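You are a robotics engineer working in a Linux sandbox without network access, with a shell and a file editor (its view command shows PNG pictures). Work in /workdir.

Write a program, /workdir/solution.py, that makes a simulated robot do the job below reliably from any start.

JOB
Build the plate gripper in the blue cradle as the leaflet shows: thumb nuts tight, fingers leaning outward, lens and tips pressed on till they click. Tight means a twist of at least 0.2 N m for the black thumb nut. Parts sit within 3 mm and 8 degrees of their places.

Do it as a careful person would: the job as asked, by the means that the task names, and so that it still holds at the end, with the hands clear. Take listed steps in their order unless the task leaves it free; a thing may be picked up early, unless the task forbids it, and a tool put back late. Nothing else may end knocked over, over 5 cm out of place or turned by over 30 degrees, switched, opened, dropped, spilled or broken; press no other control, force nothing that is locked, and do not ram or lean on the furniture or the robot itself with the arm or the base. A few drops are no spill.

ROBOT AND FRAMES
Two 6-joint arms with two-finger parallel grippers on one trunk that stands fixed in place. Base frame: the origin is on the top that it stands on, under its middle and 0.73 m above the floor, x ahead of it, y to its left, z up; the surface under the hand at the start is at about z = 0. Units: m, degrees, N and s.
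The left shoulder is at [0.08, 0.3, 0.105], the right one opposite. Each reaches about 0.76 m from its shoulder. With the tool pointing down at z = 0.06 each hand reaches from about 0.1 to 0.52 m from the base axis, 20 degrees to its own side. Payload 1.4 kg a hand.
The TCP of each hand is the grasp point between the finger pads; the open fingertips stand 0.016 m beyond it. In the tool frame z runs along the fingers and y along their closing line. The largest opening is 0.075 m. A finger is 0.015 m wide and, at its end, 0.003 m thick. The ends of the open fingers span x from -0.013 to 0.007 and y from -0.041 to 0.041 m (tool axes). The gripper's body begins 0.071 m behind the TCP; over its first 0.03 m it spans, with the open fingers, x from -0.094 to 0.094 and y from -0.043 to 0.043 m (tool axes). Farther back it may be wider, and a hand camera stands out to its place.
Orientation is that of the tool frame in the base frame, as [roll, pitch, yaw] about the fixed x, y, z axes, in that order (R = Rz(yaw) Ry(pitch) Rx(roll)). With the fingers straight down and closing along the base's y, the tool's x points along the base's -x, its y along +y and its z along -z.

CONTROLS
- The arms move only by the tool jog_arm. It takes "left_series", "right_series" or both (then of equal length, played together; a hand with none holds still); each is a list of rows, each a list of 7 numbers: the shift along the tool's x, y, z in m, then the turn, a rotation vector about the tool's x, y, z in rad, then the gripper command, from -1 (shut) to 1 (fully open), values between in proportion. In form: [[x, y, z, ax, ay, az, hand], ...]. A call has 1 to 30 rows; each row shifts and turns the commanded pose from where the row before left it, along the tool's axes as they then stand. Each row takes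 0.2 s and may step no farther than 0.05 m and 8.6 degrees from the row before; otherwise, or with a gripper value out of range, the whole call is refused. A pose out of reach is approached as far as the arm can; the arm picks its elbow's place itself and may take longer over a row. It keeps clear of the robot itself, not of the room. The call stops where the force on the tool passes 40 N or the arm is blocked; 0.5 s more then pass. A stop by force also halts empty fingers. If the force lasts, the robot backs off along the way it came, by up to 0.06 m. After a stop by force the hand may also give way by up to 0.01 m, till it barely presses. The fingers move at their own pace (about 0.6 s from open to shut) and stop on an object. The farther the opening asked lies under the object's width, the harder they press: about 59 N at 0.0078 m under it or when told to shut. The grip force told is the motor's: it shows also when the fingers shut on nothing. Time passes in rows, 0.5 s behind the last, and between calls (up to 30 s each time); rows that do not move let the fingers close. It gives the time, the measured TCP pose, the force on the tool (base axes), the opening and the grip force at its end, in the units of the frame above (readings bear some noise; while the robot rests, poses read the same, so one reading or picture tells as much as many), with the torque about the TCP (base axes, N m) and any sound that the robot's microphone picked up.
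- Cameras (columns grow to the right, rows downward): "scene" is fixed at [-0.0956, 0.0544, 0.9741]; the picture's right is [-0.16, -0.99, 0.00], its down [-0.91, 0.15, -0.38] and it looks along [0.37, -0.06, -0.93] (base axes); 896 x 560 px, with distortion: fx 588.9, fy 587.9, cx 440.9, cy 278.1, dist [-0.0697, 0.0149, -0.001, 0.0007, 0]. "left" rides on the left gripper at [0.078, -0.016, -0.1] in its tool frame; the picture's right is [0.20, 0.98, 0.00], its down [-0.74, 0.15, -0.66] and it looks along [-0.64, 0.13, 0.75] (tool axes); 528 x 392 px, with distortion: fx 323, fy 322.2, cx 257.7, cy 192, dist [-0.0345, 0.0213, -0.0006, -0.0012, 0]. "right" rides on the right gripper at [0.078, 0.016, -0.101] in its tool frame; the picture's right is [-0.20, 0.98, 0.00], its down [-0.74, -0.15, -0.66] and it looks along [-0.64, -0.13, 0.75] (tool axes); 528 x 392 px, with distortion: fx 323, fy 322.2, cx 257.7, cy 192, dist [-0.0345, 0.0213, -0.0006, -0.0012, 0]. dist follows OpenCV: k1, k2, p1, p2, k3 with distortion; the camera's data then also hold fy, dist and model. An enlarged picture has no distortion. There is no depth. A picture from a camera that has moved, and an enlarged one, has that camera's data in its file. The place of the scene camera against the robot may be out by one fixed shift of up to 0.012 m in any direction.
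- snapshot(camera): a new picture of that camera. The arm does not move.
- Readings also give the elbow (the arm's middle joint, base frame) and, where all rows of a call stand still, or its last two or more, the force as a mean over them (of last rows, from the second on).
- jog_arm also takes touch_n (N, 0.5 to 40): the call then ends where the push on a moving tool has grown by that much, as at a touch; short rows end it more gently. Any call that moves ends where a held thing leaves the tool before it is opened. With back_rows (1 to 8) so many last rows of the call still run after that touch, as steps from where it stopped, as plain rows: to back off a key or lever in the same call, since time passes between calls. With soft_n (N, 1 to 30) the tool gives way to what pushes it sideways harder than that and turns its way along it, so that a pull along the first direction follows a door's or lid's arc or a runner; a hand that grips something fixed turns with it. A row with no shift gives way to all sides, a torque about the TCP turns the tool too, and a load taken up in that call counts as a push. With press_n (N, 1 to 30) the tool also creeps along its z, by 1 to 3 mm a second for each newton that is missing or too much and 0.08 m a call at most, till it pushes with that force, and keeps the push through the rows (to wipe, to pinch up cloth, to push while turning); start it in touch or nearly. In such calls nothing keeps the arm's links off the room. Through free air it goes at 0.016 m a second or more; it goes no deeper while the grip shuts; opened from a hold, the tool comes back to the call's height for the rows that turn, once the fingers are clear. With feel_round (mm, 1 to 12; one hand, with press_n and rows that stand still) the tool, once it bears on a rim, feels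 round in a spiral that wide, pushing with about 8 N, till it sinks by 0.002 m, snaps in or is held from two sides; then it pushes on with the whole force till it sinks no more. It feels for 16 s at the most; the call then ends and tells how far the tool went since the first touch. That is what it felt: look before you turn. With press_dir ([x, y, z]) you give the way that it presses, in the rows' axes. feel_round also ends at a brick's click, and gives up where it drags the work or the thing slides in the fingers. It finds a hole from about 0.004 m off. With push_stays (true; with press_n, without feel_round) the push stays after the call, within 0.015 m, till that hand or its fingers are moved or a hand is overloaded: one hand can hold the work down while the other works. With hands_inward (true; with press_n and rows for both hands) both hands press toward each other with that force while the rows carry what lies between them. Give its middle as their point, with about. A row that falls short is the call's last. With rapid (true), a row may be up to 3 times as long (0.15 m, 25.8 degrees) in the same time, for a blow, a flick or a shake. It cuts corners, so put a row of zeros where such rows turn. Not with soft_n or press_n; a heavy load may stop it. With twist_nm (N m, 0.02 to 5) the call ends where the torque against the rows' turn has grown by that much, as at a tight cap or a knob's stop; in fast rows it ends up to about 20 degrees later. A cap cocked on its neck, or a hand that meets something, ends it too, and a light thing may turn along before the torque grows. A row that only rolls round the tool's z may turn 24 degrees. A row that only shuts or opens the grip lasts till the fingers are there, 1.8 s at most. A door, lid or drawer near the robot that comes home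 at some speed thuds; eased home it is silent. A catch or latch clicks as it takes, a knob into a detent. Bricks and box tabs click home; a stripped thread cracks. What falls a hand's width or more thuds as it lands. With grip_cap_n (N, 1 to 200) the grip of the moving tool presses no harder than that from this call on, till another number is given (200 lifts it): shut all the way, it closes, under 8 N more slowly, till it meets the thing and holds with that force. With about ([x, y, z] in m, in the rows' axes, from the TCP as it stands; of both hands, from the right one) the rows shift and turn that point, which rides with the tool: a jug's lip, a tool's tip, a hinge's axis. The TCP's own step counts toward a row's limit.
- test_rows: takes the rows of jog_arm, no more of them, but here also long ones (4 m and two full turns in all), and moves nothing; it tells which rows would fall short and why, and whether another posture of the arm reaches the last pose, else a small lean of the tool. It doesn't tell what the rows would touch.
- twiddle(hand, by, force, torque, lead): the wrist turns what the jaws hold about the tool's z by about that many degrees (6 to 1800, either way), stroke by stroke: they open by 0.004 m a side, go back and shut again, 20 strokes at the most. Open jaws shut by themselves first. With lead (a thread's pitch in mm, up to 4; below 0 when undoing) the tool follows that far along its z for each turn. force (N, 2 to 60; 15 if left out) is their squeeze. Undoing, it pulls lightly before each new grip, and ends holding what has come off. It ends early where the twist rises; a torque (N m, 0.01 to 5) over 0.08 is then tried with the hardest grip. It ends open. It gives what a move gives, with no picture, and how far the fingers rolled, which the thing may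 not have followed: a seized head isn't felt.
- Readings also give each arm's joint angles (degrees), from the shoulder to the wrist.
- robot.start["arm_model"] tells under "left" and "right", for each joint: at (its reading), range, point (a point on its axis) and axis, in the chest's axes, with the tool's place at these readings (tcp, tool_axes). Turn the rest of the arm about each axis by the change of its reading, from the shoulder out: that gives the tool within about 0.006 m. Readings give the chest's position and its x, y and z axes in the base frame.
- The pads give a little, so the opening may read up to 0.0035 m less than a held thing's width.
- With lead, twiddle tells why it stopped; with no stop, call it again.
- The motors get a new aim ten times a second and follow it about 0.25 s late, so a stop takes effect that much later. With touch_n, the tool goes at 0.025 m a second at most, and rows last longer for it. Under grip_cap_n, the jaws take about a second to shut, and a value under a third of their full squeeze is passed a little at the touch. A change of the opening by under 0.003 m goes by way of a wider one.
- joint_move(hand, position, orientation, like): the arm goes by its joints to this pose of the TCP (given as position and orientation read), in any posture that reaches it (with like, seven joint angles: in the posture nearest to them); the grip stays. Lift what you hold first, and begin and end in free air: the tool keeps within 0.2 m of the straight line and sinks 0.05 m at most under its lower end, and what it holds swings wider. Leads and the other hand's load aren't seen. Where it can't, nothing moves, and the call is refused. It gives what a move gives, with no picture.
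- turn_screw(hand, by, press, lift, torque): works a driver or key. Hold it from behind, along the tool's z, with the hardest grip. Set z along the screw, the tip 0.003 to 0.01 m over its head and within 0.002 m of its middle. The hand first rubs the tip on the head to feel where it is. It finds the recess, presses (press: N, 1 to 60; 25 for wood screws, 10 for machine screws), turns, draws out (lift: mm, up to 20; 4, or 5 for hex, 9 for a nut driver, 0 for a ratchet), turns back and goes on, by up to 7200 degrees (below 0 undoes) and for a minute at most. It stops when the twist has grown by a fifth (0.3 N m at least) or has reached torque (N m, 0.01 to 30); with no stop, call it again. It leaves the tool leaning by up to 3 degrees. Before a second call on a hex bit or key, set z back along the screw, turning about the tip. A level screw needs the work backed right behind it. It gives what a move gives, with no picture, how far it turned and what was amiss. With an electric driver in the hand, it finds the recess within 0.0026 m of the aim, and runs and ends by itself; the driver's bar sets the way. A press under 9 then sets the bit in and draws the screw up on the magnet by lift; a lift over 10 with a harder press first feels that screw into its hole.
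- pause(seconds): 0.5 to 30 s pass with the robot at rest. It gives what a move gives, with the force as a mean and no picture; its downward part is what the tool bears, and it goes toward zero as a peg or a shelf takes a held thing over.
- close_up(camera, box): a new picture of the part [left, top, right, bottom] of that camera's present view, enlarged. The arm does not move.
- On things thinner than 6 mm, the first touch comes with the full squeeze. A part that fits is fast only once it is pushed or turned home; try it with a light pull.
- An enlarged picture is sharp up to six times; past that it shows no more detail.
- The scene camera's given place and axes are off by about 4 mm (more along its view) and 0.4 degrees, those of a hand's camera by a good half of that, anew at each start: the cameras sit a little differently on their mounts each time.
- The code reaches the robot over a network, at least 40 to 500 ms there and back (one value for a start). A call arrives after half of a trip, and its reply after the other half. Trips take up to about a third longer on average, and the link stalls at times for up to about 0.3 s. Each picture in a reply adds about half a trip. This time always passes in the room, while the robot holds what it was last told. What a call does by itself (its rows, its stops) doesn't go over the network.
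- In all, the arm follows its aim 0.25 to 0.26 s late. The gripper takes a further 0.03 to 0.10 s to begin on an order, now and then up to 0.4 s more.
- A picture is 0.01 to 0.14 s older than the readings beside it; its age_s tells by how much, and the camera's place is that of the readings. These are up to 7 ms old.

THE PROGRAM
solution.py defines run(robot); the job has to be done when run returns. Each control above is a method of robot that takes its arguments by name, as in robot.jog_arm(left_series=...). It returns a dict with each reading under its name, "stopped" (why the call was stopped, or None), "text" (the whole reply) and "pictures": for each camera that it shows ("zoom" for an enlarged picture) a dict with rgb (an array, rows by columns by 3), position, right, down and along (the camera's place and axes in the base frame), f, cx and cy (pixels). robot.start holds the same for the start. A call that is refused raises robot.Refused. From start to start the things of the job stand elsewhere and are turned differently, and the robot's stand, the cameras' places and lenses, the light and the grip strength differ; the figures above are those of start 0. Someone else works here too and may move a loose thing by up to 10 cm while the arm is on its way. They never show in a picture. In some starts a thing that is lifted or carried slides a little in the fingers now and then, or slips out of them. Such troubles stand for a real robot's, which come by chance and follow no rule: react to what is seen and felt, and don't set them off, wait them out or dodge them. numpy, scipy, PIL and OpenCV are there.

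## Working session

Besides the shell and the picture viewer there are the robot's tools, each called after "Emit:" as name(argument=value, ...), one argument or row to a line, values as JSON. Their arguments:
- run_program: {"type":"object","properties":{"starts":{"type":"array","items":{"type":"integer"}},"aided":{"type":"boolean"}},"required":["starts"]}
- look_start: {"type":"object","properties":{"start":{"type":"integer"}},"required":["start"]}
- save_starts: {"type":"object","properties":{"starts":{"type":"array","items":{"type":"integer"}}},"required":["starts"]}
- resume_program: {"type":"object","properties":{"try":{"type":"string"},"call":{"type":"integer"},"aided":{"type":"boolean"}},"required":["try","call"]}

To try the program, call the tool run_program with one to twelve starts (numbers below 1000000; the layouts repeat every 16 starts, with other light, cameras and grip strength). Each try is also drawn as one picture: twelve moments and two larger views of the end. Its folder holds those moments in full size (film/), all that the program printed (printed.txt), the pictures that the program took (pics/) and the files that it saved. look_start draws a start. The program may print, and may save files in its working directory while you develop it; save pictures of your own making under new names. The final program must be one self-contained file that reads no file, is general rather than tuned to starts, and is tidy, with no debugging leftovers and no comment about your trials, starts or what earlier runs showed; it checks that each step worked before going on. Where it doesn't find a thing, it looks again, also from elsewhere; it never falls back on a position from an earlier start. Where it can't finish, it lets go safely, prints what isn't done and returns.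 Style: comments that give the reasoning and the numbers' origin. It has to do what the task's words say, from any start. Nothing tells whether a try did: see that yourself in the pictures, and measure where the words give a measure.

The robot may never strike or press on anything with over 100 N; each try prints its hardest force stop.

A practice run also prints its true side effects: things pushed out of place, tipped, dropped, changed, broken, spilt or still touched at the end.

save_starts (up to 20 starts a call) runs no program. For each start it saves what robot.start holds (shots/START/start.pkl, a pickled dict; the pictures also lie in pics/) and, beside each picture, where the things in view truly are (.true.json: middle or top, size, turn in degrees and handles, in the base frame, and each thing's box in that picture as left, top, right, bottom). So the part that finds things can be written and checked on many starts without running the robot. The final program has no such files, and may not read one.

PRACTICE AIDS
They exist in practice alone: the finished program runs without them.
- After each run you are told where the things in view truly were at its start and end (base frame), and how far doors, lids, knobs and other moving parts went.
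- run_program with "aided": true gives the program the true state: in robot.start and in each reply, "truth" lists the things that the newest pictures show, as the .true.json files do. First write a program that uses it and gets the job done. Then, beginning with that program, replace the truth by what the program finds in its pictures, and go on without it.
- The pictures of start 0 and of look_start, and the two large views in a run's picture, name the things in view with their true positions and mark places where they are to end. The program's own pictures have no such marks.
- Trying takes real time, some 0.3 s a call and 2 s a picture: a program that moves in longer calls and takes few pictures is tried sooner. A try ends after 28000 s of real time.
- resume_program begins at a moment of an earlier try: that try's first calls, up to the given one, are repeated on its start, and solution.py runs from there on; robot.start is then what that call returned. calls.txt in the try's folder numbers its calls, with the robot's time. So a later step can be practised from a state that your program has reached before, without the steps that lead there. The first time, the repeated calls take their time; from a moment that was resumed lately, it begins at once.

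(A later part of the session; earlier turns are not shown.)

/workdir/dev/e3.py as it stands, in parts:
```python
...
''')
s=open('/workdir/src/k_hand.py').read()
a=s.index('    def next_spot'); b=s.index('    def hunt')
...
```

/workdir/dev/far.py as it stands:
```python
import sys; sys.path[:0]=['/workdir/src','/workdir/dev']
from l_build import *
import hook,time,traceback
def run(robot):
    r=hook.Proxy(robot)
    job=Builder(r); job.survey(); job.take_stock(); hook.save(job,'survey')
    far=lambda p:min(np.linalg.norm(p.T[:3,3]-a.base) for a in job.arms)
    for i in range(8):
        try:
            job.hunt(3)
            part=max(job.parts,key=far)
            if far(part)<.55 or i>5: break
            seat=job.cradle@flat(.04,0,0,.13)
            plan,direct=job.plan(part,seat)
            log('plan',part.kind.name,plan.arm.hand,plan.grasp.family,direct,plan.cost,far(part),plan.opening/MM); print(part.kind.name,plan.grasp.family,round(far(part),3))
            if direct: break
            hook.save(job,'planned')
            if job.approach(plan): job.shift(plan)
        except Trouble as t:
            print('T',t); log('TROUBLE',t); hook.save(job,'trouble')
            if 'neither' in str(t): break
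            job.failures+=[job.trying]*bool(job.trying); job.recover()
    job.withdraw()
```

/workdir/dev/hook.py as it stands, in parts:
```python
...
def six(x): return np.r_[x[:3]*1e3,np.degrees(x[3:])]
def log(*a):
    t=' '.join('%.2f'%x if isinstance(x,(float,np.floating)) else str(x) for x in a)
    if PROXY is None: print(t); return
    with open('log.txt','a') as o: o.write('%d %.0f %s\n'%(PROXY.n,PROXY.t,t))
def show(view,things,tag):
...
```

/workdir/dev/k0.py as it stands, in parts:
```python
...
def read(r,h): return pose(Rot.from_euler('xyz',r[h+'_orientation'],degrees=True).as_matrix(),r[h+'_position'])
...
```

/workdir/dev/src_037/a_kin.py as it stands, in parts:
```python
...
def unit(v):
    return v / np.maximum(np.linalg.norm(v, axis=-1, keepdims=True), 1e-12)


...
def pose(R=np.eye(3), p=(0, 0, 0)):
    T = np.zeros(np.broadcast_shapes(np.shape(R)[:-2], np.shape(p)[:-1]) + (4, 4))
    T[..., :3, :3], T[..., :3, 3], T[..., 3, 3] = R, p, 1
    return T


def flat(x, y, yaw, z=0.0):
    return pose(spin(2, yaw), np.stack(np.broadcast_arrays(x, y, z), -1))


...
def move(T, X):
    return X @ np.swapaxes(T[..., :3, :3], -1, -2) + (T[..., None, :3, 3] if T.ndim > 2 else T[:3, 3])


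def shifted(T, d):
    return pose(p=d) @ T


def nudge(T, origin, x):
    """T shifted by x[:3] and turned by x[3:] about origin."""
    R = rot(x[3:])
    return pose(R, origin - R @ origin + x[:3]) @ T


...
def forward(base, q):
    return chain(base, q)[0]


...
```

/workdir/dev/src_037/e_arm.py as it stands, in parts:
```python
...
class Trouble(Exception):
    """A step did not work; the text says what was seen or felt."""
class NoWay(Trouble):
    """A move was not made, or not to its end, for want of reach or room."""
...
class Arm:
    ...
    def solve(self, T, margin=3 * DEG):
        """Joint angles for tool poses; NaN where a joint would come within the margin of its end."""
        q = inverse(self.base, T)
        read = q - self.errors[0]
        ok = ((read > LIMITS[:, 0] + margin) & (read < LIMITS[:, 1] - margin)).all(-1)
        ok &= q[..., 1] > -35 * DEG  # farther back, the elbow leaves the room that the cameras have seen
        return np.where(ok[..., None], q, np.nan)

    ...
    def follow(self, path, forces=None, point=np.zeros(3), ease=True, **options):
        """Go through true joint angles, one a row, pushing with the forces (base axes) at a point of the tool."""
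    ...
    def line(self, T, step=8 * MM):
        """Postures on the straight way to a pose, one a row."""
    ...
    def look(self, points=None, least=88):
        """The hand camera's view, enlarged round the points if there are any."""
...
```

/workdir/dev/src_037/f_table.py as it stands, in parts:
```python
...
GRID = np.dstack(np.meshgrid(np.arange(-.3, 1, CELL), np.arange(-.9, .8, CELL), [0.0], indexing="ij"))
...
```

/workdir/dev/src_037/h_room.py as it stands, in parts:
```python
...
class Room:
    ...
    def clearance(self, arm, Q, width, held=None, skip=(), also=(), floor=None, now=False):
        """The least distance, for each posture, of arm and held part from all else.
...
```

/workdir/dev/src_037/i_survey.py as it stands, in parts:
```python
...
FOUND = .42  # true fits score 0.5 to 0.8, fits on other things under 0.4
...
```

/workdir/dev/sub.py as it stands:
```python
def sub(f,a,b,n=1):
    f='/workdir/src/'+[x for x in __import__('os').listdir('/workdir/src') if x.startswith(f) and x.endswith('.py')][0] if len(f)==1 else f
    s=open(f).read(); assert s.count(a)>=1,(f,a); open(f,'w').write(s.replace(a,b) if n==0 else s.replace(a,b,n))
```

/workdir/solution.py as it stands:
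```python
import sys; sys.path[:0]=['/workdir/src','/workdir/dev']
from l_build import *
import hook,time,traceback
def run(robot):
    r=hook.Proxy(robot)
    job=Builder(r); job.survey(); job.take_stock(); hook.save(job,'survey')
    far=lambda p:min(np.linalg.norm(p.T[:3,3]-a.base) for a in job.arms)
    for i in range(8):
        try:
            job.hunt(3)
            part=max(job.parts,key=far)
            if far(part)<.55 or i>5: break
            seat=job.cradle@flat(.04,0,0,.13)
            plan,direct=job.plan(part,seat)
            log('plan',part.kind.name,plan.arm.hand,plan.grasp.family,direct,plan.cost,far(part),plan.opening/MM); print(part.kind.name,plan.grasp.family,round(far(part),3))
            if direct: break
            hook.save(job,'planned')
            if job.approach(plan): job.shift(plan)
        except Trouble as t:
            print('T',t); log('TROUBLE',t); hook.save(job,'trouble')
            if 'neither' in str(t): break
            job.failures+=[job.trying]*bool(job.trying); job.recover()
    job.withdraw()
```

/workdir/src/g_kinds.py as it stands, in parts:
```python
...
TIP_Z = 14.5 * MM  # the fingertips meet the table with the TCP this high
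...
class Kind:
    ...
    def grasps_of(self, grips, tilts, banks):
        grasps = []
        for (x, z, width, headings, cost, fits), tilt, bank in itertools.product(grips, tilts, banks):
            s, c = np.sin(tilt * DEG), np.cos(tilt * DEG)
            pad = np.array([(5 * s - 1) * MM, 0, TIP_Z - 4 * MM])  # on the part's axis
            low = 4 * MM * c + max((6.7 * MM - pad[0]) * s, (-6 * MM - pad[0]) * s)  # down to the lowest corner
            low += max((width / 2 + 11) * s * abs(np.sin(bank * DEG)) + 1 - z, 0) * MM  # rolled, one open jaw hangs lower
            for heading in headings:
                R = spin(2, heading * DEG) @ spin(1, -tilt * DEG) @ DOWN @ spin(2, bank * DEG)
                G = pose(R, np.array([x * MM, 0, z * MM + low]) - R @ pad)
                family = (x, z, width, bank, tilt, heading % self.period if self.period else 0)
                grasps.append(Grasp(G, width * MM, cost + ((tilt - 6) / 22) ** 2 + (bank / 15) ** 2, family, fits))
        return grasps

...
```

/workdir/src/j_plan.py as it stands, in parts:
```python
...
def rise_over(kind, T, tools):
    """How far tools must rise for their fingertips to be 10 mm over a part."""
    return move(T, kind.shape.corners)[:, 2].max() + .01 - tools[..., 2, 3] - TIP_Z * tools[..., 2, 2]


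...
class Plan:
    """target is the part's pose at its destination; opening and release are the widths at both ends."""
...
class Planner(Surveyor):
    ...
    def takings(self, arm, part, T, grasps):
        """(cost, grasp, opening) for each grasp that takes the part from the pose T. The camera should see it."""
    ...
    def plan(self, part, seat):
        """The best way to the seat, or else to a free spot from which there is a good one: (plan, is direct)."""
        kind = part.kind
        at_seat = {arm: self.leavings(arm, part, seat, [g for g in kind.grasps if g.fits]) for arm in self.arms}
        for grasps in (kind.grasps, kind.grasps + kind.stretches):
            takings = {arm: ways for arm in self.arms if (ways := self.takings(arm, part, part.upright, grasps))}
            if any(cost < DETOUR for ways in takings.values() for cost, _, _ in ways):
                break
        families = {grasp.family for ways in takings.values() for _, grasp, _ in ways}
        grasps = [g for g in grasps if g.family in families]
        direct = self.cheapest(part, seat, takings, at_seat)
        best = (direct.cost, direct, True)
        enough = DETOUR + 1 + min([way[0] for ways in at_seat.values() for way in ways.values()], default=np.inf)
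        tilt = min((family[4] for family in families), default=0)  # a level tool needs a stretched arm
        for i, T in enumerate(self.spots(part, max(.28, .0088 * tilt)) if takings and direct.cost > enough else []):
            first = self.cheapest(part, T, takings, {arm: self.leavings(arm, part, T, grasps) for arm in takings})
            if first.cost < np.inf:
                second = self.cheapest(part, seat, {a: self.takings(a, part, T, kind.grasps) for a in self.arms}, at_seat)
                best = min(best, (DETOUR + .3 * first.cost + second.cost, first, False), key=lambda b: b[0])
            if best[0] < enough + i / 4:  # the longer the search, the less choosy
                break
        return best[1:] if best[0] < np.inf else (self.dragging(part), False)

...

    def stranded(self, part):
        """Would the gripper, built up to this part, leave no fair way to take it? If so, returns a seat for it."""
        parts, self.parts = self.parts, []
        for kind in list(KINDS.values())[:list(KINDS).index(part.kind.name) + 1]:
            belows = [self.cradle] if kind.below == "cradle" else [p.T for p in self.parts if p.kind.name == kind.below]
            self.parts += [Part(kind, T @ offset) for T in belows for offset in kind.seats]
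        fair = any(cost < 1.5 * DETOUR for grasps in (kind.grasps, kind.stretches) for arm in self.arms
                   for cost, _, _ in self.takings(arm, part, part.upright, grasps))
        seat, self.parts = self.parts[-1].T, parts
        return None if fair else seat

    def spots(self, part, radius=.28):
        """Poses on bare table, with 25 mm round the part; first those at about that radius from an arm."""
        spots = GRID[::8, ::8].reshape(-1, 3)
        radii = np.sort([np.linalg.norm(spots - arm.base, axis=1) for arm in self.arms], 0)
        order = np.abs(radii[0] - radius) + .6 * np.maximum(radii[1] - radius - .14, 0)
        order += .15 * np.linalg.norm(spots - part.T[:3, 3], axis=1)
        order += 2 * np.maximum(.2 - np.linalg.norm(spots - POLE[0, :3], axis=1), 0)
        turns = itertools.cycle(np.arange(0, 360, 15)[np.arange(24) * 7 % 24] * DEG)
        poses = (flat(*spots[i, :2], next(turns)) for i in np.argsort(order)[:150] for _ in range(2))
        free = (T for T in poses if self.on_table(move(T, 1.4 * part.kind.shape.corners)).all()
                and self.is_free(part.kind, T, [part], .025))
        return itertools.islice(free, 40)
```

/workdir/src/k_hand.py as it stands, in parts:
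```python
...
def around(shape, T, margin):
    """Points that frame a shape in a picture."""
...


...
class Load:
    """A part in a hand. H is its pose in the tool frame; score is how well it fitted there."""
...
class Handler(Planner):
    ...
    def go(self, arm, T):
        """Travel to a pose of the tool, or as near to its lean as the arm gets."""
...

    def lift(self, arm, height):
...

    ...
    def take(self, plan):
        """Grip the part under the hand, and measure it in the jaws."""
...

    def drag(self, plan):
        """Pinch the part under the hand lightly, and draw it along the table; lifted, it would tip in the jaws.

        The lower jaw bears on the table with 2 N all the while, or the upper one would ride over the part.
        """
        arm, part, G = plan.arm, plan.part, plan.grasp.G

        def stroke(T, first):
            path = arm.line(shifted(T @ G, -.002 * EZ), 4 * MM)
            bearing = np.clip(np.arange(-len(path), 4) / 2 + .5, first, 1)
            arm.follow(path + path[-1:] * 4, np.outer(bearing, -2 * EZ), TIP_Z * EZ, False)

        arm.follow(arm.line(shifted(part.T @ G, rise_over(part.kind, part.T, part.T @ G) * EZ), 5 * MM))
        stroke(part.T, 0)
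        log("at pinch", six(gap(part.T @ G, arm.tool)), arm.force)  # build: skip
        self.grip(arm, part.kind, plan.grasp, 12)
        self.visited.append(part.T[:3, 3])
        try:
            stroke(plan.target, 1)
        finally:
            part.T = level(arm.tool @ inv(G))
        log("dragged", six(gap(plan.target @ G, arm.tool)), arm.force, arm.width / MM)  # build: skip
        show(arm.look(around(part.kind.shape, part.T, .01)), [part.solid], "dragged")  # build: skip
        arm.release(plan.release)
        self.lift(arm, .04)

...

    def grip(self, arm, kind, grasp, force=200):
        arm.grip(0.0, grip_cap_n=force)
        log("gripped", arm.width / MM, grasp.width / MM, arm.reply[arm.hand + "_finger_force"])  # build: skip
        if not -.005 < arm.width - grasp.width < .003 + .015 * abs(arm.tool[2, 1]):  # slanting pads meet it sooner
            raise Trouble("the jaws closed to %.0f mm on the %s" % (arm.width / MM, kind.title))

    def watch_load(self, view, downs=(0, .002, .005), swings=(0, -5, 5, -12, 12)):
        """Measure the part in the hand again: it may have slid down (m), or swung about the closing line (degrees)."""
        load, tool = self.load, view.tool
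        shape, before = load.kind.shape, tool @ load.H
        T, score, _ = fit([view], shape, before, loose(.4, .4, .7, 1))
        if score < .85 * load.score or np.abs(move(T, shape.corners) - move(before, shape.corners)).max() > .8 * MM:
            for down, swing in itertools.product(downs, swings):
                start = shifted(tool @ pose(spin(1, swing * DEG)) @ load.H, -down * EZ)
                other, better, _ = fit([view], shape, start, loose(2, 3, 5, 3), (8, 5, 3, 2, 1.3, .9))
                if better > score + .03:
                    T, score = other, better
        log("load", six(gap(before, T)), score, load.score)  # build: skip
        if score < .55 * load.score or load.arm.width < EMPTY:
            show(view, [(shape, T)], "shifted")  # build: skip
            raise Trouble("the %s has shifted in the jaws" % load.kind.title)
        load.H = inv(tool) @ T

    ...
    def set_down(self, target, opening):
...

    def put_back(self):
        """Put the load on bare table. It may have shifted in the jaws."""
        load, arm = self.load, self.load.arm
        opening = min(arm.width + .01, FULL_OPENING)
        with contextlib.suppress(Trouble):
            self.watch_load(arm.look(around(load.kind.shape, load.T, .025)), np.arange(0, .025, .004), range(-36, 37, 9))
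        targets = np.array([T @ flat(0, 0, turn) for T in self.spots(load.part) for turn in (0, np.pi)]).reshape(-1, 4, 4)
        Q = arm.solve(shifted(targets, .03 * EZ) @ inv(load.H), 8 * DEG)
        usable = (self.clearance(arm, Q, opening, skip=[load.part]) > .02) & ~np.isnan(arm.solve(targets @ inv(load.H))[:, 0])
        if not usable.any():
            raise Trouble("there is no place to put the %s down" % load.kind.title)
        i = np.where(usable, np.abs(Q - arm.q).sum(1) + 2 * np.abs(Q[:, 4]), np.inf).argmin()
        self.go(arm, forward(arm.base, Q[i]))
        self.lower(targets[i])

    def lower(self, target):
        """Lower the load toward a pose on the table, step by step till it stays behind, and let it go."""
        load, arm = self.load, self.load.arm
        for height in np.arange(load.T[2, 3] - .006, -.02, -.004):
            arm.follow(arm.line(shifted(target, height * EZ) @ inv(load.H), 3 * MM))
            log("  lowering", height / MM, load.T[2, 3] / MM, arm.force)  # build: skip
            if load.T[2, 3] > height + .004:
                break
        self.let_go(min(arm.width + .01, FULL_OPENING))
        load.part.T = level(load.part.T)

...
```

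```bash
cd /workdir/runs; for s in 29 61 13 45; do echo == $s; sed -n '/plan/,/plan finger/p' 038_start$s/log.txt | grep -v trim| cut -c1-150 | head -42; done; ls 038_start29/ov | tail -15 | tr '\n' ' '; ls 038_start61/ov | tail -15| tr '\n' ' '
```

```text
== 29
90 304 plan tip right (0, 10.5, 17, 40, 64, 0) False 44.61 0.73 31.00
94 316 locate tip [-0.5  -1.4   3.26 -0.05  0.05  0.  ] 0.53
96 324 at pinch [-0.57 -1.39 -2.38  0.01  0.12  0.03] [-0.6  -0.34  3.87]
97 325 gripped 16.40 17.00 10.40
98 328 NEWKEYS {'stopped in row 12 (right hand)': 'the held thing left the tool; the commanded pose is now the measured one'}
98 328 STOPPED stopped in row 12 (right hand): the held thing left the tool; the commanded pose is now the measured one
98 328 TROUBLE stopped in row 12 (right hand): the held thing left the tool; the commanded pose is now the measured one
100 333 plan tip right (0, 10.5, 17, 40, 64, 0) False 35.47 0.70 31.00
102 344 gone tip [ 0.74 -0.18  0.  ] 0.15 0.85
102 344 hunt ['tip'] [ 0.74 -0.18  0.  ]
105 350 hunt ['tip'] [ 0.77 -0.1   0.  ]
108 367 plan tip right (0, 10.5, 17, 40, 64, 0) False 37.26 0.71 31.00
111 385 gone tip [ 0.74 -0.16  0.  ] 0.20 0.77
111 385 hunt ['tip'] [ 0.74 -0.16  0.  ]
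114 392 hunt ['tip'] [ 0.69 -0.25  0.  ]
117 401 hunt ['tip'] [ 0.78 -0.08  0.  ]
121 416 plan finger right (0, 5, 24, 0, 40, 180) False 4.36 0.61 38.00
148 492 plan lens right (0, 2.5, 22, 0, 32, 0) True 2.17 0.58 36.00
== 61
85 263 plan tip right (0, 10.5, 17, 40, 64, 0) False 39.10 0.72 31.00
88 276 locate tip [-0.47 -0.01  0.38 -0.02  0.01  0.  ] 0.66
90 284 at pinch [-2.88 -0.33 -3.34 -0.18  0.66 -0.02] [-1.06 -0.34  4.26]
91 286 gripped 18.30 17.00 8.10
92 291 dragged [-3.09  9.29 -9.81  0.83  0.31  1.2 ] [4.71 1.74 1.32] 16.10
95 295 plan tip right (0, 2.5, 17, 0, 48, 0) False 6.05 0.67 31.00
97 317 gone tip [ 0.7  -0.17  0.  ] 0.20 0.81
97 317 hunt ['tip'] [ 0.7  -0.17  0.  ]
101 329 hunt ['tip'] [ 0.66 -0.27  0.  ]
104 339 hunt ['tip'] [ 0.78 -0.12  0.  ]
107 346 plan finger right (0, 5, 24, 0, 40, 180) False 4.33 0.61 38.00
134 420 plan lens right (0, 2.5, 22, 0, 32, 0) True 2.13 0.57 36.00
== 13
88 278 plan tip right (0, 10.5, 17, 40, 64, 0) False 39.47 0.73 31.00
92 295 locate tip [-1.23  0.17  1.18  0.18 -0.13 -0.  ] 0.69
94 303 at pinch [-1.57  0.68 -2.86  0.03  0.1   0.37] [-0.25  0.07  2.85]
95 304 gripped 18.50 17.00 11.20
96 309 dragged [ 3.07 10.15 -2.2   0.75 -1.28  1.11] [5.79 1.54 1.88] 15.60
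99 314 plan tip right (0, 10.5, 17, 0, 52, 0) False 7.72 0.68 31.00
102 340 locate tip [-1.2  -0.12  0.54 -0.04  0.04  0.  ] 0.69
102 340 plan tip right (0, 10.5, 17, 0, 52, 0) False 7.63 0.68 31.00
104 340 locate tip [-1.65 -0.12  0.64  0.04  0.01 -0.  ] 0.69
113 375 at grasp [-1.15 -0.55  1.6  -0.04  0.55 -0.12] [-3.2 -0.5 -1.5]
114 376 gripped 15.90 17.00 55.90
115 376 in hand [ 1.    0.73  1.43 -0.12 -0.09 -0.19] 0.56
118 386 load [-0.22 -0.06 -0.   -0.05  0.6  -0.04] 0.61 0.56
121 392 plan finger right (0, 5, 24, 0, 40, 180) False 4.34 0.61 38.00
138 434 plan lens right (0, 2.5, 22, 0, 32, 0) True 2.17 0.58 36.00
== 45
80 243 plan tip right (0, 10.5, 17, 40, 64, 0) False 42.18 0.73 31.00
83 253 locate tip [-1.79  0.19  0.95  0.06 -0.04 -0.  ] 0.66
85 261 at pinch [-0.92 -0.03 -2.53 -0.13  0.06 -0.01] [-0.14 -0.4   3.13]
86 262 gripped 17.80 17.00 8.10
87 268 dragged [ 4.43  7.36 -0.92  0.93 -1.54  1.24] [5.15 1.23 1.9 ] 16.20
90 272 plan tip right (0, 2.5, 17, 0, 48, 0) False 6.08 0.67 31.00
93 294 locate tip [-1.85  0.15  0.82  0.09  0.   -0.  ] 0.69
93 294 plan tip right (0, 2.5, 17, 0, 48, 0) False 6.04 0.67 31.00
96 316 locate tip [-1.56 -0.15  0.72  0.03 -0.11 -0.  ] 0.69
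101 326 at grasp [-1.18 -0.21  1.08  0.03  0.04 -0.01] [-1.4 -1.1  0.8]
102 326 gripped 15.70 17.00 55.90
103 326 in hand [-0.35  0.33 -0.24 -0.41  0.05 -0.89] 0.52
106 335 load [-0.14 -0.08 -0.04 -0.17 -0.47 -0.24] 0.50 0.52
109 342 plan finger right (0, 5, 24, 0, 40, 180) False 4.38 0.61 38.00
123 377 plan lens right (0, 2.5, 22, 0, 32, 0) True 2.10 0.57 36.00
111_gone.jpg 113_lookat.jpg 114_lookclose.jpg 116_lookat.jpg 117_lookclose.jpg 120_lookat.jpg 121_lookclose.jpg 124_locate.jpg 133_hand.jpg 141_lookat.jpg 142_lookclose.jpg 144_lookat.jpg 145_lookclose.jpg 147_lookat.jpg 148_lookclose.jpg 097_gone.jpg 100_lookat.jpg 101_lookclose.jpg 103_lookat.jpg 104_lookclose.jpg 106_lookat.jpg 107_lookclose.jpg 110_locate.jpg 119_hand.jpg 127_lookat.jpg 128_lookclose.jpg 130_lookat.jpg 131_lookclose.jpg 133_lookat.jpg 134_lookclose.jpg 
```

```bash
cd /workdir/dev; python - <<'E'
import cv2,numpy as np,glob
fs=[glob.glob('/workdir/runs/'+f)[0] for f in ('038_start61/ov/*dragged*','038_start61/ov/097_gone*','038_start29/ov/102_gone*','038_start29/ov/111_gone*','038_start13/ov/*dragged*','038_start45/ov/*dragged*')]
ims=[cv2.resize(cv2.imread(f),(594,441)) for f in fs]
cv2.imwrite('/workdir/pics/m0.png',np.vstack([np.hstack(ims[:3]),np.hstack(ims[3:])]))
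E
```

```text
(no output)
```

View /workdir/pics/m0.png

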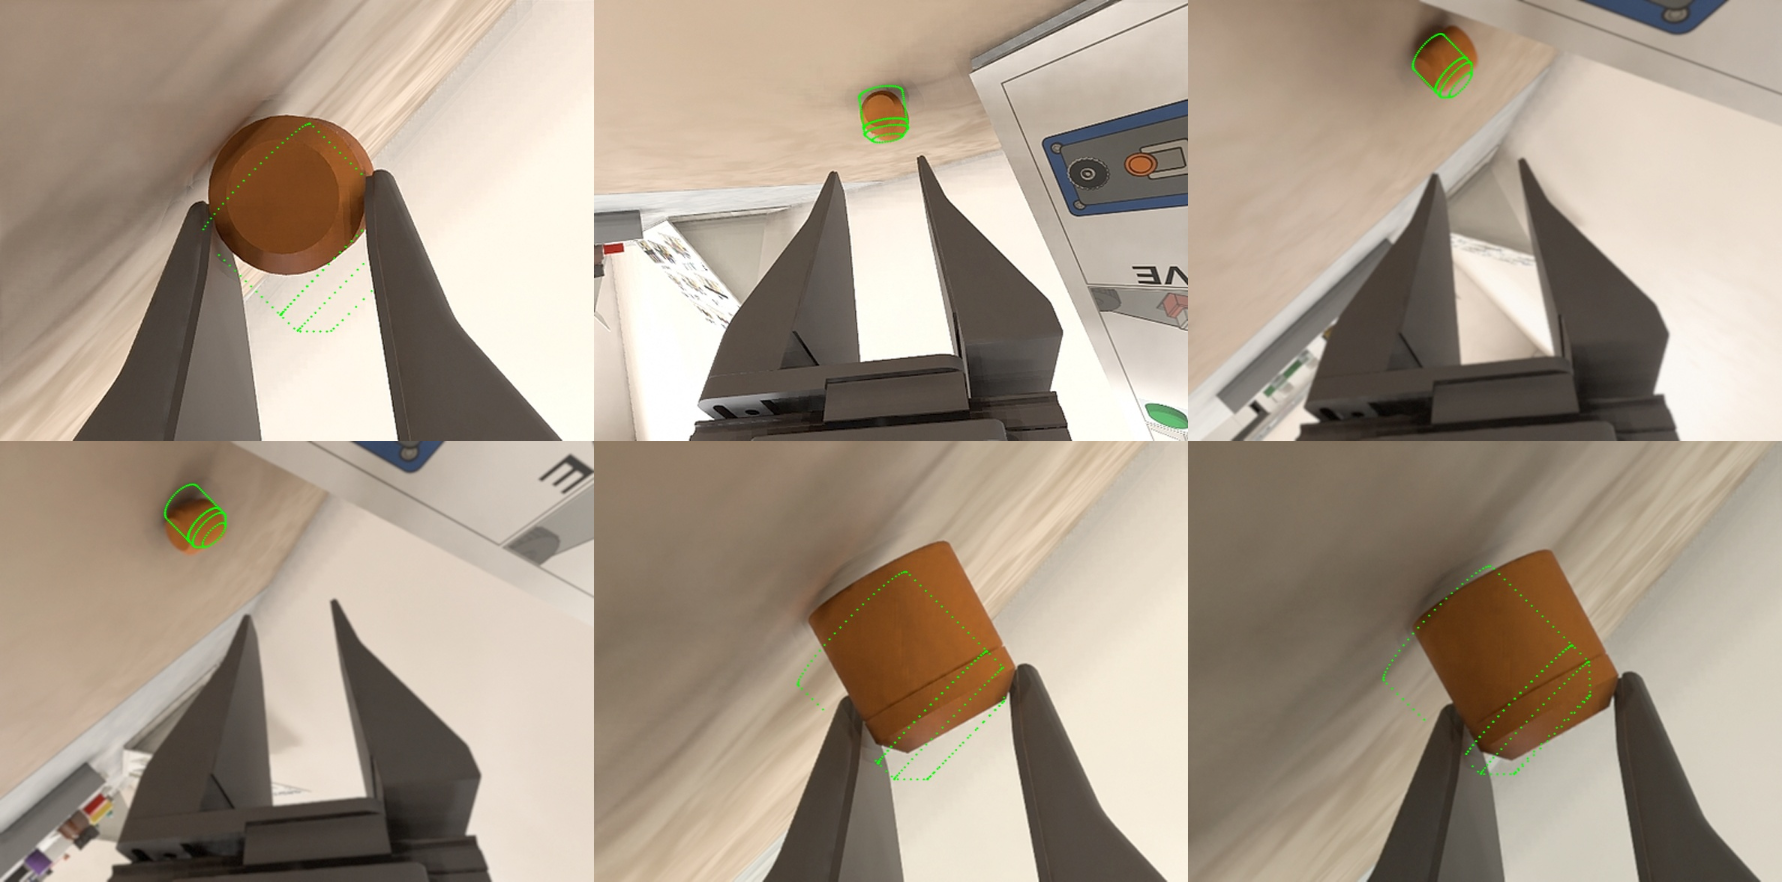

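```bash
cd /workdir/dev; python - <<'E'
from sub import sub
import re
s=open('/workdir/src/j_plan.py').read()
a=s.index('        return best[1:] if best[0] < np.inf else (self.dragging'); b=s.index('    def stranded')
s=s[:a]+'''        if best[0] < np.inf:
            return best[1:]
        pinches = [Plan(cost, arm, part, grasp, opening, part.T, opening) for arm in self.arms
                   for cost, grasp, opening in self.takings(arm, part, part.upright, kind.pinches)]
        if not pinches:
            raise NoWay("neither hand can bring the %s to its place" % kind.title)
        return min(pinches, key=lambda plan: plan.cost), False

'''+s[b:]
s=s.replace('''        tilt = min((family[4] for family in families), default=0)  # a level tool needs a stretched arm
        for i, T in enumerate(self.spots(part, max(.28, .0088 * tilt)) if takings and direct.cost > enough else []):
''','''        tilt = min((family[4] for family in families), default=0) * DEG
        for i, T in enumerate(self.spots(part, tilt) if takings and direct.cost > enough else []):
''')
s=s.replace('''    def spots(self, part, radius=.28):
        """Poses on bare table, with 25 mm round the part; first those at about that radius from an arm."""
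        spots = GRID[::8, ::8].reshape(-1, 3)
''','''    def spots(self, part, tilt):
        """Poses on bare table, with 25 mm round the part; first those that suit a tool with that tilt."""
        spots, radius = GRID[::8, ::8].reshape(-1, 3), max(.28, .5 * tilt)  # a level tool needs a stretched arm
''')
open('/workdir/src/j_plan.py','w').write(s)
s=open('/workdir/src/k_hand.py').read()
a=s.index('    def drag(self'); b=s.index('    def grip(self')
s=s[:a]+'''    def pinch(self, plan):
        """Lift the part under the hand in a light, slanting pinch. It turns square to the pads as it comes free.

        The lower jaw bears on the table with 2 N while they shut, or the upper one would ride over the part.
        """
        arm, part, goal = plan.arm, plan.part, plan.part.T @ plan.grasp.G
        arm.follow(arm.line(shifted(goal, rise_over(part.kind, part.T, goal) * EZ), 5 * MM))
        path = arm.line(shifted(goal, -.002 * EZ), 4 * MM)
        bearing = np.clip(np.arange(-len(path), 4) / 2 + .5, 0, 1)
        arm.follow(path + path[-1:] * 4, np.outer(bearing, -2 * EZ), TIP_Z * EZ, False)
        log("at pinch", six(gap(goal, arm.tool)), arm.force)  # build: skip
        self.grip(arm, part.kind, plan.grasp, 12)
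        H = inv(arm.tool) @ part.T
        square = np.cross(H[:3, 2], unit(H[:3, 2] * [1, 0, 1]))
        H = nudge(H, move(H, .8 * part.kind.height * EZ), np.r_[0, 0, 0, square])
        self.load = Load(arm, part, shifted(H, -move(H, .8 * part.kind.height * EZ)[1] * EY), FOUND + .2)
        self.visited.append(part.T[:3, 3])
        self.lift(arm, .03)

    def shift(self, plan):
        """Bring the part under the hand to a handier spot."""
        if plan.grasp in plan.part.kind.pinches:
            self.pinch(plan)
            self.put_back()
        else:
            self.take(plan)
            self.set_down(plan.target, plan.release)

'''+s[b:]
a=s.index('    def put_back(self'); b=s.index('    def lower(self')
s=s[:a]+'''    def put_back(self):
        """Put the load on bare table. It may have shifted in the jaws; a small lean it puts right by itself."""
        load, arm = self.load, self.load.arm
        opening = min(arm.width + .01, FULL_OPENING)
        with contextlib.suppress(Trouble):
            self.watch_load(arm.look(around(load.kind.shape, load.T, .025)), np.arange(0, .025, .004), range(-36, 37, 9))
        spots = np.reshape(list(self.spots(load.part, np.arccos(-load.H[2, 2]))), (-1, 1, 4, 4))
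        upright = (spots @ flat(0, 0, np.arange(0, 360, 30) * DEG)).reshape(-1, 4, 4)
        for lean in (0, 5, -5, 10, -10, 15, -15):  # about the closing line
            targets = upright @ pose(rot(lean * DEG * load.H[1, :3]))
            Q = arm.solve(shifted(targets, .03 * EZ) @ inv(load.H), 8 * DEG)
            costs = np.abs(Q - arm.q).sum(1) + 2 * np.abs(Q[:, 4])
            for i in np.argsort(costs)[:60]:
                low = self.clearance(arm, arm.solve(targets[i] @ inv(load.H)), opening, skip=[load.part])
                if low > 0 and self.clearance(arm, Q[i], opening, skip=[load.part]) > .02:
                    log("put back", lean, targets[i][:3, 3], Q[i] / DEG)  # build: skip
                    self.go(arm, forward(arm.base, Q[i]))
                    return self.lower(targets[i])
        raise Trouble("there is no place to put the %s down" % load.kind.title)

'''+s[b:]
s=s.replace('''        log("load", six(gap(before, T)), score, load.score)  # build: skip
''','''        log("load", six(gap(before, T)), score, load.score)  # build: skip
        if len(downs) > 3: show(view, [(shape, T), (shape, before)], "load")  # build: skip
''')
open('/workdir/src/k_hand.py','w').write(s)
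sub('g','''            pad = np.array([(5 * s - 1) * MM, 0, TIP_Z - 4 * MM])  # on the part's axis''','''            pad = np.array([(5 * s - 1) * MM, 0, TIP_Z - (6 if bank else 4) * MM])  # on the part's axis''')
sub('g','''            low = 4 * MM * c + max(''','''            low = (TIP_Z - pad[2]) * c + max(''')
sub('far.py',"if far(part)<.55 or i>5: break","if far(part)<.65 or i>5: break")
E
sed -i 's/part.T=pl.target; print.*/continue/' q13h.py; python q13h.py; sed -n '/def grasps_of/,/return grasps/p' ../src/g_kinds.py
```

```text
036_start13 (0, 10.5, 17, 40, 64, 0) False 10.0 [ 0.75 -0.14] 0.031 3s
036_start29 (0, 10.5, 17, 40, 64, 0) False 9.1 [ 0.76 -0.14] 0.031 2s
036_start45 (0, 10.5, 17, 40, 64, 0) False 7.6 [ 0.75 -0.14] 0.031 2s
036_start61 (0, 10.5, 17, 40, 64, 0) False 6.6 [ 0.75 -0.14] 0.031 3s
    def grasps_of(self, grips, tilts, banks):
        grasps = []
        for (x, z, width, headings, cost, fits), tilt, bank in itertools.product(grips, tilts, banks):
            s, c = np.sin(tilt * DEG), np.cos(tilt * DEG)
            pad = np.array([(5 * s - 1) * MM, 0, TIP_Z - (6 if bank else 4) * MM])  # on the part's axis
            low = (TIP_Z - pad[2]) * c + max((6.7 * MM - pad[0]) * s, (-6 * MM - pad[0]) * s)  # down to the lowest corner
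            low += max((width / 2 + 11) * s * abs(np.sin(bank * DEG)) + 1 - z, 0) * MM  # rolled, one open jaw hangs lower
            for heading in headings:
                R = spin(2, heading * DEG) @ spin(1, -tilt * DEG) @ DOWN @ spin(2, bank * DEG)
                G = pose(R, np.array([x * MM, 0, z * MM + low]) - R @ pad)
                family = (x, z, width, bank, tilt, heading % self.period if self.period else 0)
                grasps.append(Grasp(G, width * MM, cost + ((tilt - 6) / 22) ** 2 + (bank / 15) ** 2, family, fits))
        return grasps
```

```bash
cd /workdir; cp dev/far.py solution.py; python -c "import solution"
```

```text
(no output)
```

Emit:
run_program(
  starts=[13,29,45,61,77,93],
)

```text
start 13: the program ran to its end; ended at 365 s after 116 calls; force stops 0; side effects: none; picture: runs/039_start13/film.png
truly, at the start (base frame, m): drive motor middle [0.266, -0.294, 0.025], turned -176.0 degrees; gripper housing middle [0.249, 0.035, 0.02], turned 30.0 degrees; crank disc middle [0.467, -0.069, 0.008], turned 170.0 degrees; gripper cover middle [0.462, -0.474, 0.014], turned -104.0 degrees; jaw slider middle [0.369, -0.051, 0.017], turned -154.0 degrees; gripper finger middle [0.52, -0.138, 0.032], turned -171.0 degrees; jaw slider middle [0.545, -0.232, 0.017], turned -60.0 degrees; gripper finger middle [0.653, -0.339, 0.032], turned 171.0 degrees; lamp lens middle [0.621, -0.28, 0.009], turned 140.0 degrees; black thumb nut middle [0.277, 0.211, 0.008], turned 164.0 degrees; finger tip middle [0.556, -0.087, 0.009], turned 146.0 degrees; black thumb nut middle [0.312, -0.017, 0.008], turned -64.0 degrees; finger tip middle [0.751, -0.141, 0.009], turned -131.0 degrees; leaflet middle [0.604, 0.08, 0.133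], turned -45.0 degrees
truly, at the end (base frame, m): drive motor middle [0.266, -0.294, 0.025], turned -176.0 degrees; gripper housing middle [0.249, 0.035, 0.02], turned 30.0 degrees; crank disc middle [0.467, -0.069, 0.008], turned 170.0 degrees; gripper cover middle [0.462, -0.474, 0.014], turned -104.0 degrees; jaw slider middle [0.369, -0.051, 0.017], turned -154.0 degrees; gripper finger middle [0.52, -0.138, 0.032], turned -171.0 degrees; jaw slider middle [0.545, -0.232, 0.017], turned -60.0 degrees; gripper finger middle [0.653, -0.339, 0.032], turned 171.0 degrees; lamp lens middle [0.621, -0.28, 0.009], turned 140.0 degrees; black thumb nut middle [0.277, 0.211, 0.008], turned 164.0 degrees; finger tip middle [0.556, -0.087, 0.009], turned 146.0 degrees; black thumb nut middle [0.312, -0.017, 0.008], turned -64.0 degrees; finger tip middle [0.741, -0.121, 0.008], turned -173.0 degrees
tip (0, 10.5, 17, 40, 64, 0) 0.726
tip (0, 10.5, 17, 40, 64, 0) 0.728
tip (0, 10.5, 17, 40, 64, 0) 0.728
tip (0, 10.5, 17, 40, 64, 0) 0.723
T stopped in row 5 (right hand): the held thing left the tool; the commanded pose is now the measured one

start 29: the program ran to its end; ended at 345 s after 106 calls; force stops 0; side effects: none; picture: runs/039_start29/film.png
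truly, at the start (base frame, m): drive motor middle [0.266, -0.294, 0.025], turned -176.0 degrees; gripper housing middle [0.249, 0.035, 0.02], turned 30.0 degrees; crank disc middle [0.467, -0.069, 0.008], turned 170.0 degrees; gripper cover middle [0.462, -0.474, 0.014], turned -104.0 degrees; jaw slider middle [0.369, -0.051, 0.017], turned -154.0 degrees; gripper finger middle [0.52, -0.138, 0.032], turned -171.0 degrees; jaw slider middle [0.545, -0.232, 0.017], turned -60.0 degrees; gripper finger middle [0.653, -0.339, 0.032], turned 171.0 degrees; lamp lens middle [0.621, -0.28, 0.009], turned 140.0 degrees; black thumb nut middle [0.277, 0.211, 0.008], turned 164.0 degrees; finger tip middle [0.556, -0.087, 0.009], turned 146.0 degrees; black thumb nut middle [0.312, -0.017, 0.008], turned -64.0 degrees; finger tip middle [0.751, -0.141, 0.009], turned -131.0 degrees; leaflet middle [0.604, 0.08, 0.133], turned -45.0 degrees
truly, at the end (base frame, m): drive motor middle [0.266, -0.294, 0.025], turned -176.0 degrees; gripper housing middle [0.249, 0.035, 0.02], turned 30.0 degrees; crank disc middle [0.467, -0.069, 0.008], turned 170.0 degrees; gripper cover middle [0.462, -0.474, 0.014], turned -104.0 degrees; jaw slider middle [0.369, -0.051, 0.017], turned -154.0 degrees; gripper finger middle [0.522, -0.137, 0.032], turned -171.0 degrees; jaw slider middle [0.545, -0.232, 0.017], turned -60.0 degrees; gripper finger middle [0.653, -0.339, 0.032], turned 171.0 degrees; lamp lens middle [0.621, -0.28, 0.009], turned 140.0 degrees; black thumb nut middle [0.277, 0.211, 0.008], turned 164.0 degrees; finger tip middle [0.556, -0.087, 0.009], turned 146.0 degrees; black thumb nut middle [0.312, -0.017, 0.008], turned -64.0 degrees; finger tip middle [0.597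, -0.215, 0.009], turned 77.0 degrees
tip (0, 10.5, 17, 40, 64, 0) 0.728
tip (0, 10.5, 17, 40, 64, 0) 0.731

start 45: the program ran to its end; ended at 358 s after 107 calls; force stops 0; side effects: none; picture: runs/039_start45/film.png
truly, at the start (base frame, m): drive motor middle [0.266, -0.294, 0.025], turned -176.0 degrees; gripper housing middle [0.249, 0.035, 0.02], turned 30.0 degrees; crank disc middle [0.467, -0.069, 0.008], turned 170.0 degrees; gripper cover middle [0.462, -0.474, 0.014], turned -104.0 degrees; jaw slider middle [0.369, -0.051, 0.017], turned -154.0 degrees; gripper finger middle [0.52, -0.138, 0.032], turned -171.0 degrees; jaw slider middle [0.545, -0.232, 0.017], turned -60.0 degrees; gripper finger middle [0.653, -0.339, 0.032], turned 171.0 degrees; lamp lens middle [0.621, -0.28, 0.009], turned 140.0 degrees; black thumb nut middle [0.277, 0.211, 0.008], turned 164.0 degrees; finger tip middle [0.556, -0.087, 0.009], turned 146.0 degrees; black thumb nut middle [0.312, -0.017, 0.008], turned -64.0 degrees; finger tip middle [0.751, -0.141, 0.009], turned -131.0 degrees; leaflet middle [0.604, 0.08, 0.133], turned -45.0 degrees
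truly, at the end (base frame, m): drive motor middle [0.263, -0.226, 0.025], turned -175.0 degrees; gripper housing middle [0.249, 0.035, 0.02], turned 30.0 degrees; crank disc middle [0.467, -0.069, 0.008], turned 170.0 degrees; gripper cover middle [0.462, -0.474, 0.014], turned -104.0 degrees; jaw slider middle [0.369, -0.051, 0.017], turned -154.0 degrees; gripper finger middle [0.52, -0.138, 0.032], turned -171.0 degrees; jaw slider middle [0.545, -0.232, 0.017], turned -60.0 degrees; gripper finger middle [0.653, -0.339, 0.032], turned 171.0 degrees; lamp lens middle [0.621, -0.28, 0.009], turned 140.0 degrees; black thumb nut middle [0.277, 0.211, 0.008], turned 164.0 degrees; finger tip middle [0.556, -0.087, 0.009], turned 146.0 degrees; black thumb nut middle [0.312, -0.017, 0.008], turned -64.0 degrees; finger tip middle [0.743, -0.126, 0.009], turned -134.0 degrees
tip (0, 10.5, 17, 40, 64, 0) 0.722
T stopped in row 8 (right hand): the held thing left the tool; the commanded pose is now the measured one
T neither hand can bring the finger tip to its place

start 61: the program ran to its end; ended at 300 s after 97 calls; force stops 0; side effects: none; picture: runs/039_start61/film.png
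truly, at the start (base frame, m): drive motor middle [0.266, -0.294, 0.025], turned -176.0 degrees; gripper housing middle [0.249, 0.035, 0.02], turned 30.0 degrees; crank disc middle [0.467, -0.069, 0.008], turned 170.0 degrees; gripper cover middle [0.462, -0.474, 0.014], turned -104.0 degrees; jaw slider middle [0.369, -0.051, 0.017], turned -154.0 degrees; gripper finger middle [0.52, -0.138, 0.032], turned -171.0 degrees; jaw slider middle [0.545, -0.232, 0.017], turned -60.0 degrees; gripper finger middle [0.653, -0.339, 0.032], turned 171.0 degrees; lamp lens middle [0.621, -0.28, 0.009], turned 140.0 degrees; black thumb nut middle [0.277, 0.211, 0.008], turned 164.0 degrees; finger tip middle [0.556, -0.087, 0.009], turned 146.0 degrees; black thumb nut middle [0.312, -0.017, 0.008], turned -64.0 degrees; finger tip middle [0.751, -0.141, 0.009], turned -131.0 degrees; leaflet middle [0.604, 0.08, 0.133], turned -45.0 degrees
truly, at the end (base frame, m): drive motor middle [0.266, -0.294, 0.025], turned -176.0 degrees; gripper housing middle [0.249, 0.035, 0.02], turned 30.0 degrees; crank disc middle [0.467, -0.069, 0.008], turned 170.0 degrees; gripper cover middle [0.462, -0.474, 0.014], turned -104.0 degrees; jaw slider middle [0.369, -0.051, 0.017], turned -154.0 degrees; gripper finger middle [0.52, -0.138, 0.032], turned -171.0 degrees; jaw slider middle [0.545, -0.232, 0.017], turned -60.0 degrees; gripper finger middle [0.653, -0.339, 0.032], turned 171.0 degrees; lamp lens middle [0.621, -0.28, 0.009], turned 140.0 degrees; black thumb nut middle [0.277, 0.211, 0.008], turned 164.0 degrees; finger tip middle [0.556, -0.087, 0.009], turned 146.0 degrees; black thumb nut middle [0.312, -0.017, 0.008], turned -64.0 degrees; finger tip middle [0.82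, -0.175, 0.009], turned -128.0 degrees
tip (0, 10.5, 17, 40, 64, 0) 0.721
T stopped in row 7 (right hand): the held thing left the tool; the commanded pose is now the measured one
tip (0, 10.5, 17, 40, 64, 0) 0.717
T neither hand can bring the finger tip to its place

start 77: the program ran to its end; ended at 307 s after 100 calls; force stops 0; side effects: none; picture: runs/039_start77/film.png
truly, at the start (base frame, m): drive motor middle [0.266, -0.294, 0.025], turned -176.0 degrees; gripper housing middle [0.249, 0.035, 0.02], turned 30.0 degrees; crank disc middle [0.467, -0.069, 0.008], turned 170.0 degrees; gripper cover middle [0.462, -0.474, 0.014], turned -104.0 degrees; jaw slider middle [0.369, -0.051, 0.017], turned -154.0 degrees; gripper finger middle [0.52, -0.138, 0.032], turned -171.0 degrees; jaw slider middle [0.545, -0.232, 0.017], turned -60.0 degrees; gripper finger middle [0.653, -0.339, 0.032], turned 171.0 degrees; lamp lens middle [0.621, -0.28, 0.009], turned 140.0 degrees; black thumb nut middle [0.277, 0.211, 0.008], turned 164.0 degrees; finger tip middle [0.556, -0.087, 0.009], turned 146.0 degrees; black thumb nut middle [0.312, -0.017, 0.008], turned -64.0 degrees; finger tip middle [0.751, -0.141, 0.009], turned -131.0 degrees; leaflet middle [0.604, 0.08, 0.133], turned -45.0 degrees
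truly, at the end (base frame, m): drive motor middle [0.266, -0.294, 0.025], turned -176.0 degrees; gripper housing middle [0.249, 0.035, 0.02], turned 30.0 degrees; crank disc middle [0.467, -0.069, 0.008], turned 170.0 degrees; gripper cover middle [0.462, -0.474, 0.014], turned -104.0 degrees; jaw slider middle [0.369, -0.051, 0.017], turned -154.0 degrees; gripper finger middle [0.52, -0.138, 0.032], turned -171.0 degrees; jaw slider middle [0.545, -0.232, 0.017], turned -60.0 degrees; gripper finger middle [0.653, -0.339, 0.032], turned 171.0 degrees; lamp lens middle [0.621, -0.28, 0.009], turned 140.0 degrees; black thumb nut middle [0.277, 0.211, 0.008], turned 164.0 degrees; finger tip middle [0.556, -0.087, 0.009], turned 146.0 degrees; black thumb nut middle [0.312, -0.017, 0.008], turned -64.0 degrees; finger tip middle [0.747, -0.133, 0.009], turned -136.0 degrees
tip (0, 10.5, 17, 40, 64, 0) 0.724
T stopped in row 9 (right hand): the held thing left the tool; the commanded pose is now the measured one
T neither hand can bring the finger tip to its place

start 93: the program ran to its end; ended at 414 s after 134 calls; force stops 0; side effects: none; picture: runs/039_start93/film.png
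truly, at the start (base frame, m): drive motor middle [0.266, -0.294, 0.025], turned -176.0 degrees; gripper housing middle [0.249, 0.035, 0.02], turned 30.0 degrees; crank disc middle [0.467, -0.069, 0.008], turned 170.0 degrees; gripper cover middle [0.462, -0.474, 0.014], turned -104.0 degrees; jaw slider middle [0.369, -0.051, 0.017], turned -154.0 degrees; gripper finger middle [0.52, -0.138, 0.032], turned -171.0 degrees; jaw slider middle [0.545, -0.232, 0.017], turned -60.0 degrees; gripper finger middle [0.653, -0.339, 0.032], turned 171.0 degrees; lamp lens middle [0.621, -0.28, 0.009], turned 140.0 degrees; black thumb nut middle [0.277, 0.211, 0.008], turned 164.0 degrees; finger tip middle [0.556, -0.087, 0.009], turned 146.0 degrees; black thumb nut middle [0.312, -0.017, 0.008], turned -64.0 degrees; finger tip middle [0.751, -0.141, 0.009], turned -131.0 degrees; leaflet middle [0.604, 0.08, 0.133], turned -45.0 degrees
truly, at the end (base frame, m): drive motor middle [0.266, -0.294, 0.025], turned -176.0 degrees; gripper housing middle [0.249, 0.035, 0.02], turned 30.0 degrees; crank disc middle [0.467, -0.069, 0.008], turned 170.0 degrees; gripper cover middle [0.462, -0.474, 0.014], turned -104.0 degrees; jaw slider middle [0.369, -0.051, 0.017], turned -154.0 degrees; gripper finger middle [0.492, -0.142, 0.014], turned -172.0 degrees; jaw slider middle [0.545, -0.232, 0.017], turned -60.0 degrees; gripper finger middle [0.653, -0.339, 0.032], turned 171.0 degrees; lamp lens middle [0.621, -0.28, 0.009], turned 140.0 degrees; black thumb nut middle [0.277, 0.211, 0.008], turned 164.0 degrees; finger tip middle [0.556, -0.087, 0.009], turned 146.0 degrees; black thumb nut middle [0.312, -0.017, 0.008], turned -64.0 degrees; finger tip middle [0.752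, -0.088, 0.008], turned 167.0 degrees
tip (0, 10.5, 17, 40, 64, 0) 0.723
T stopped in row 5 (right hand): the held thing left the tool; the commanded pose is now the measured one
```

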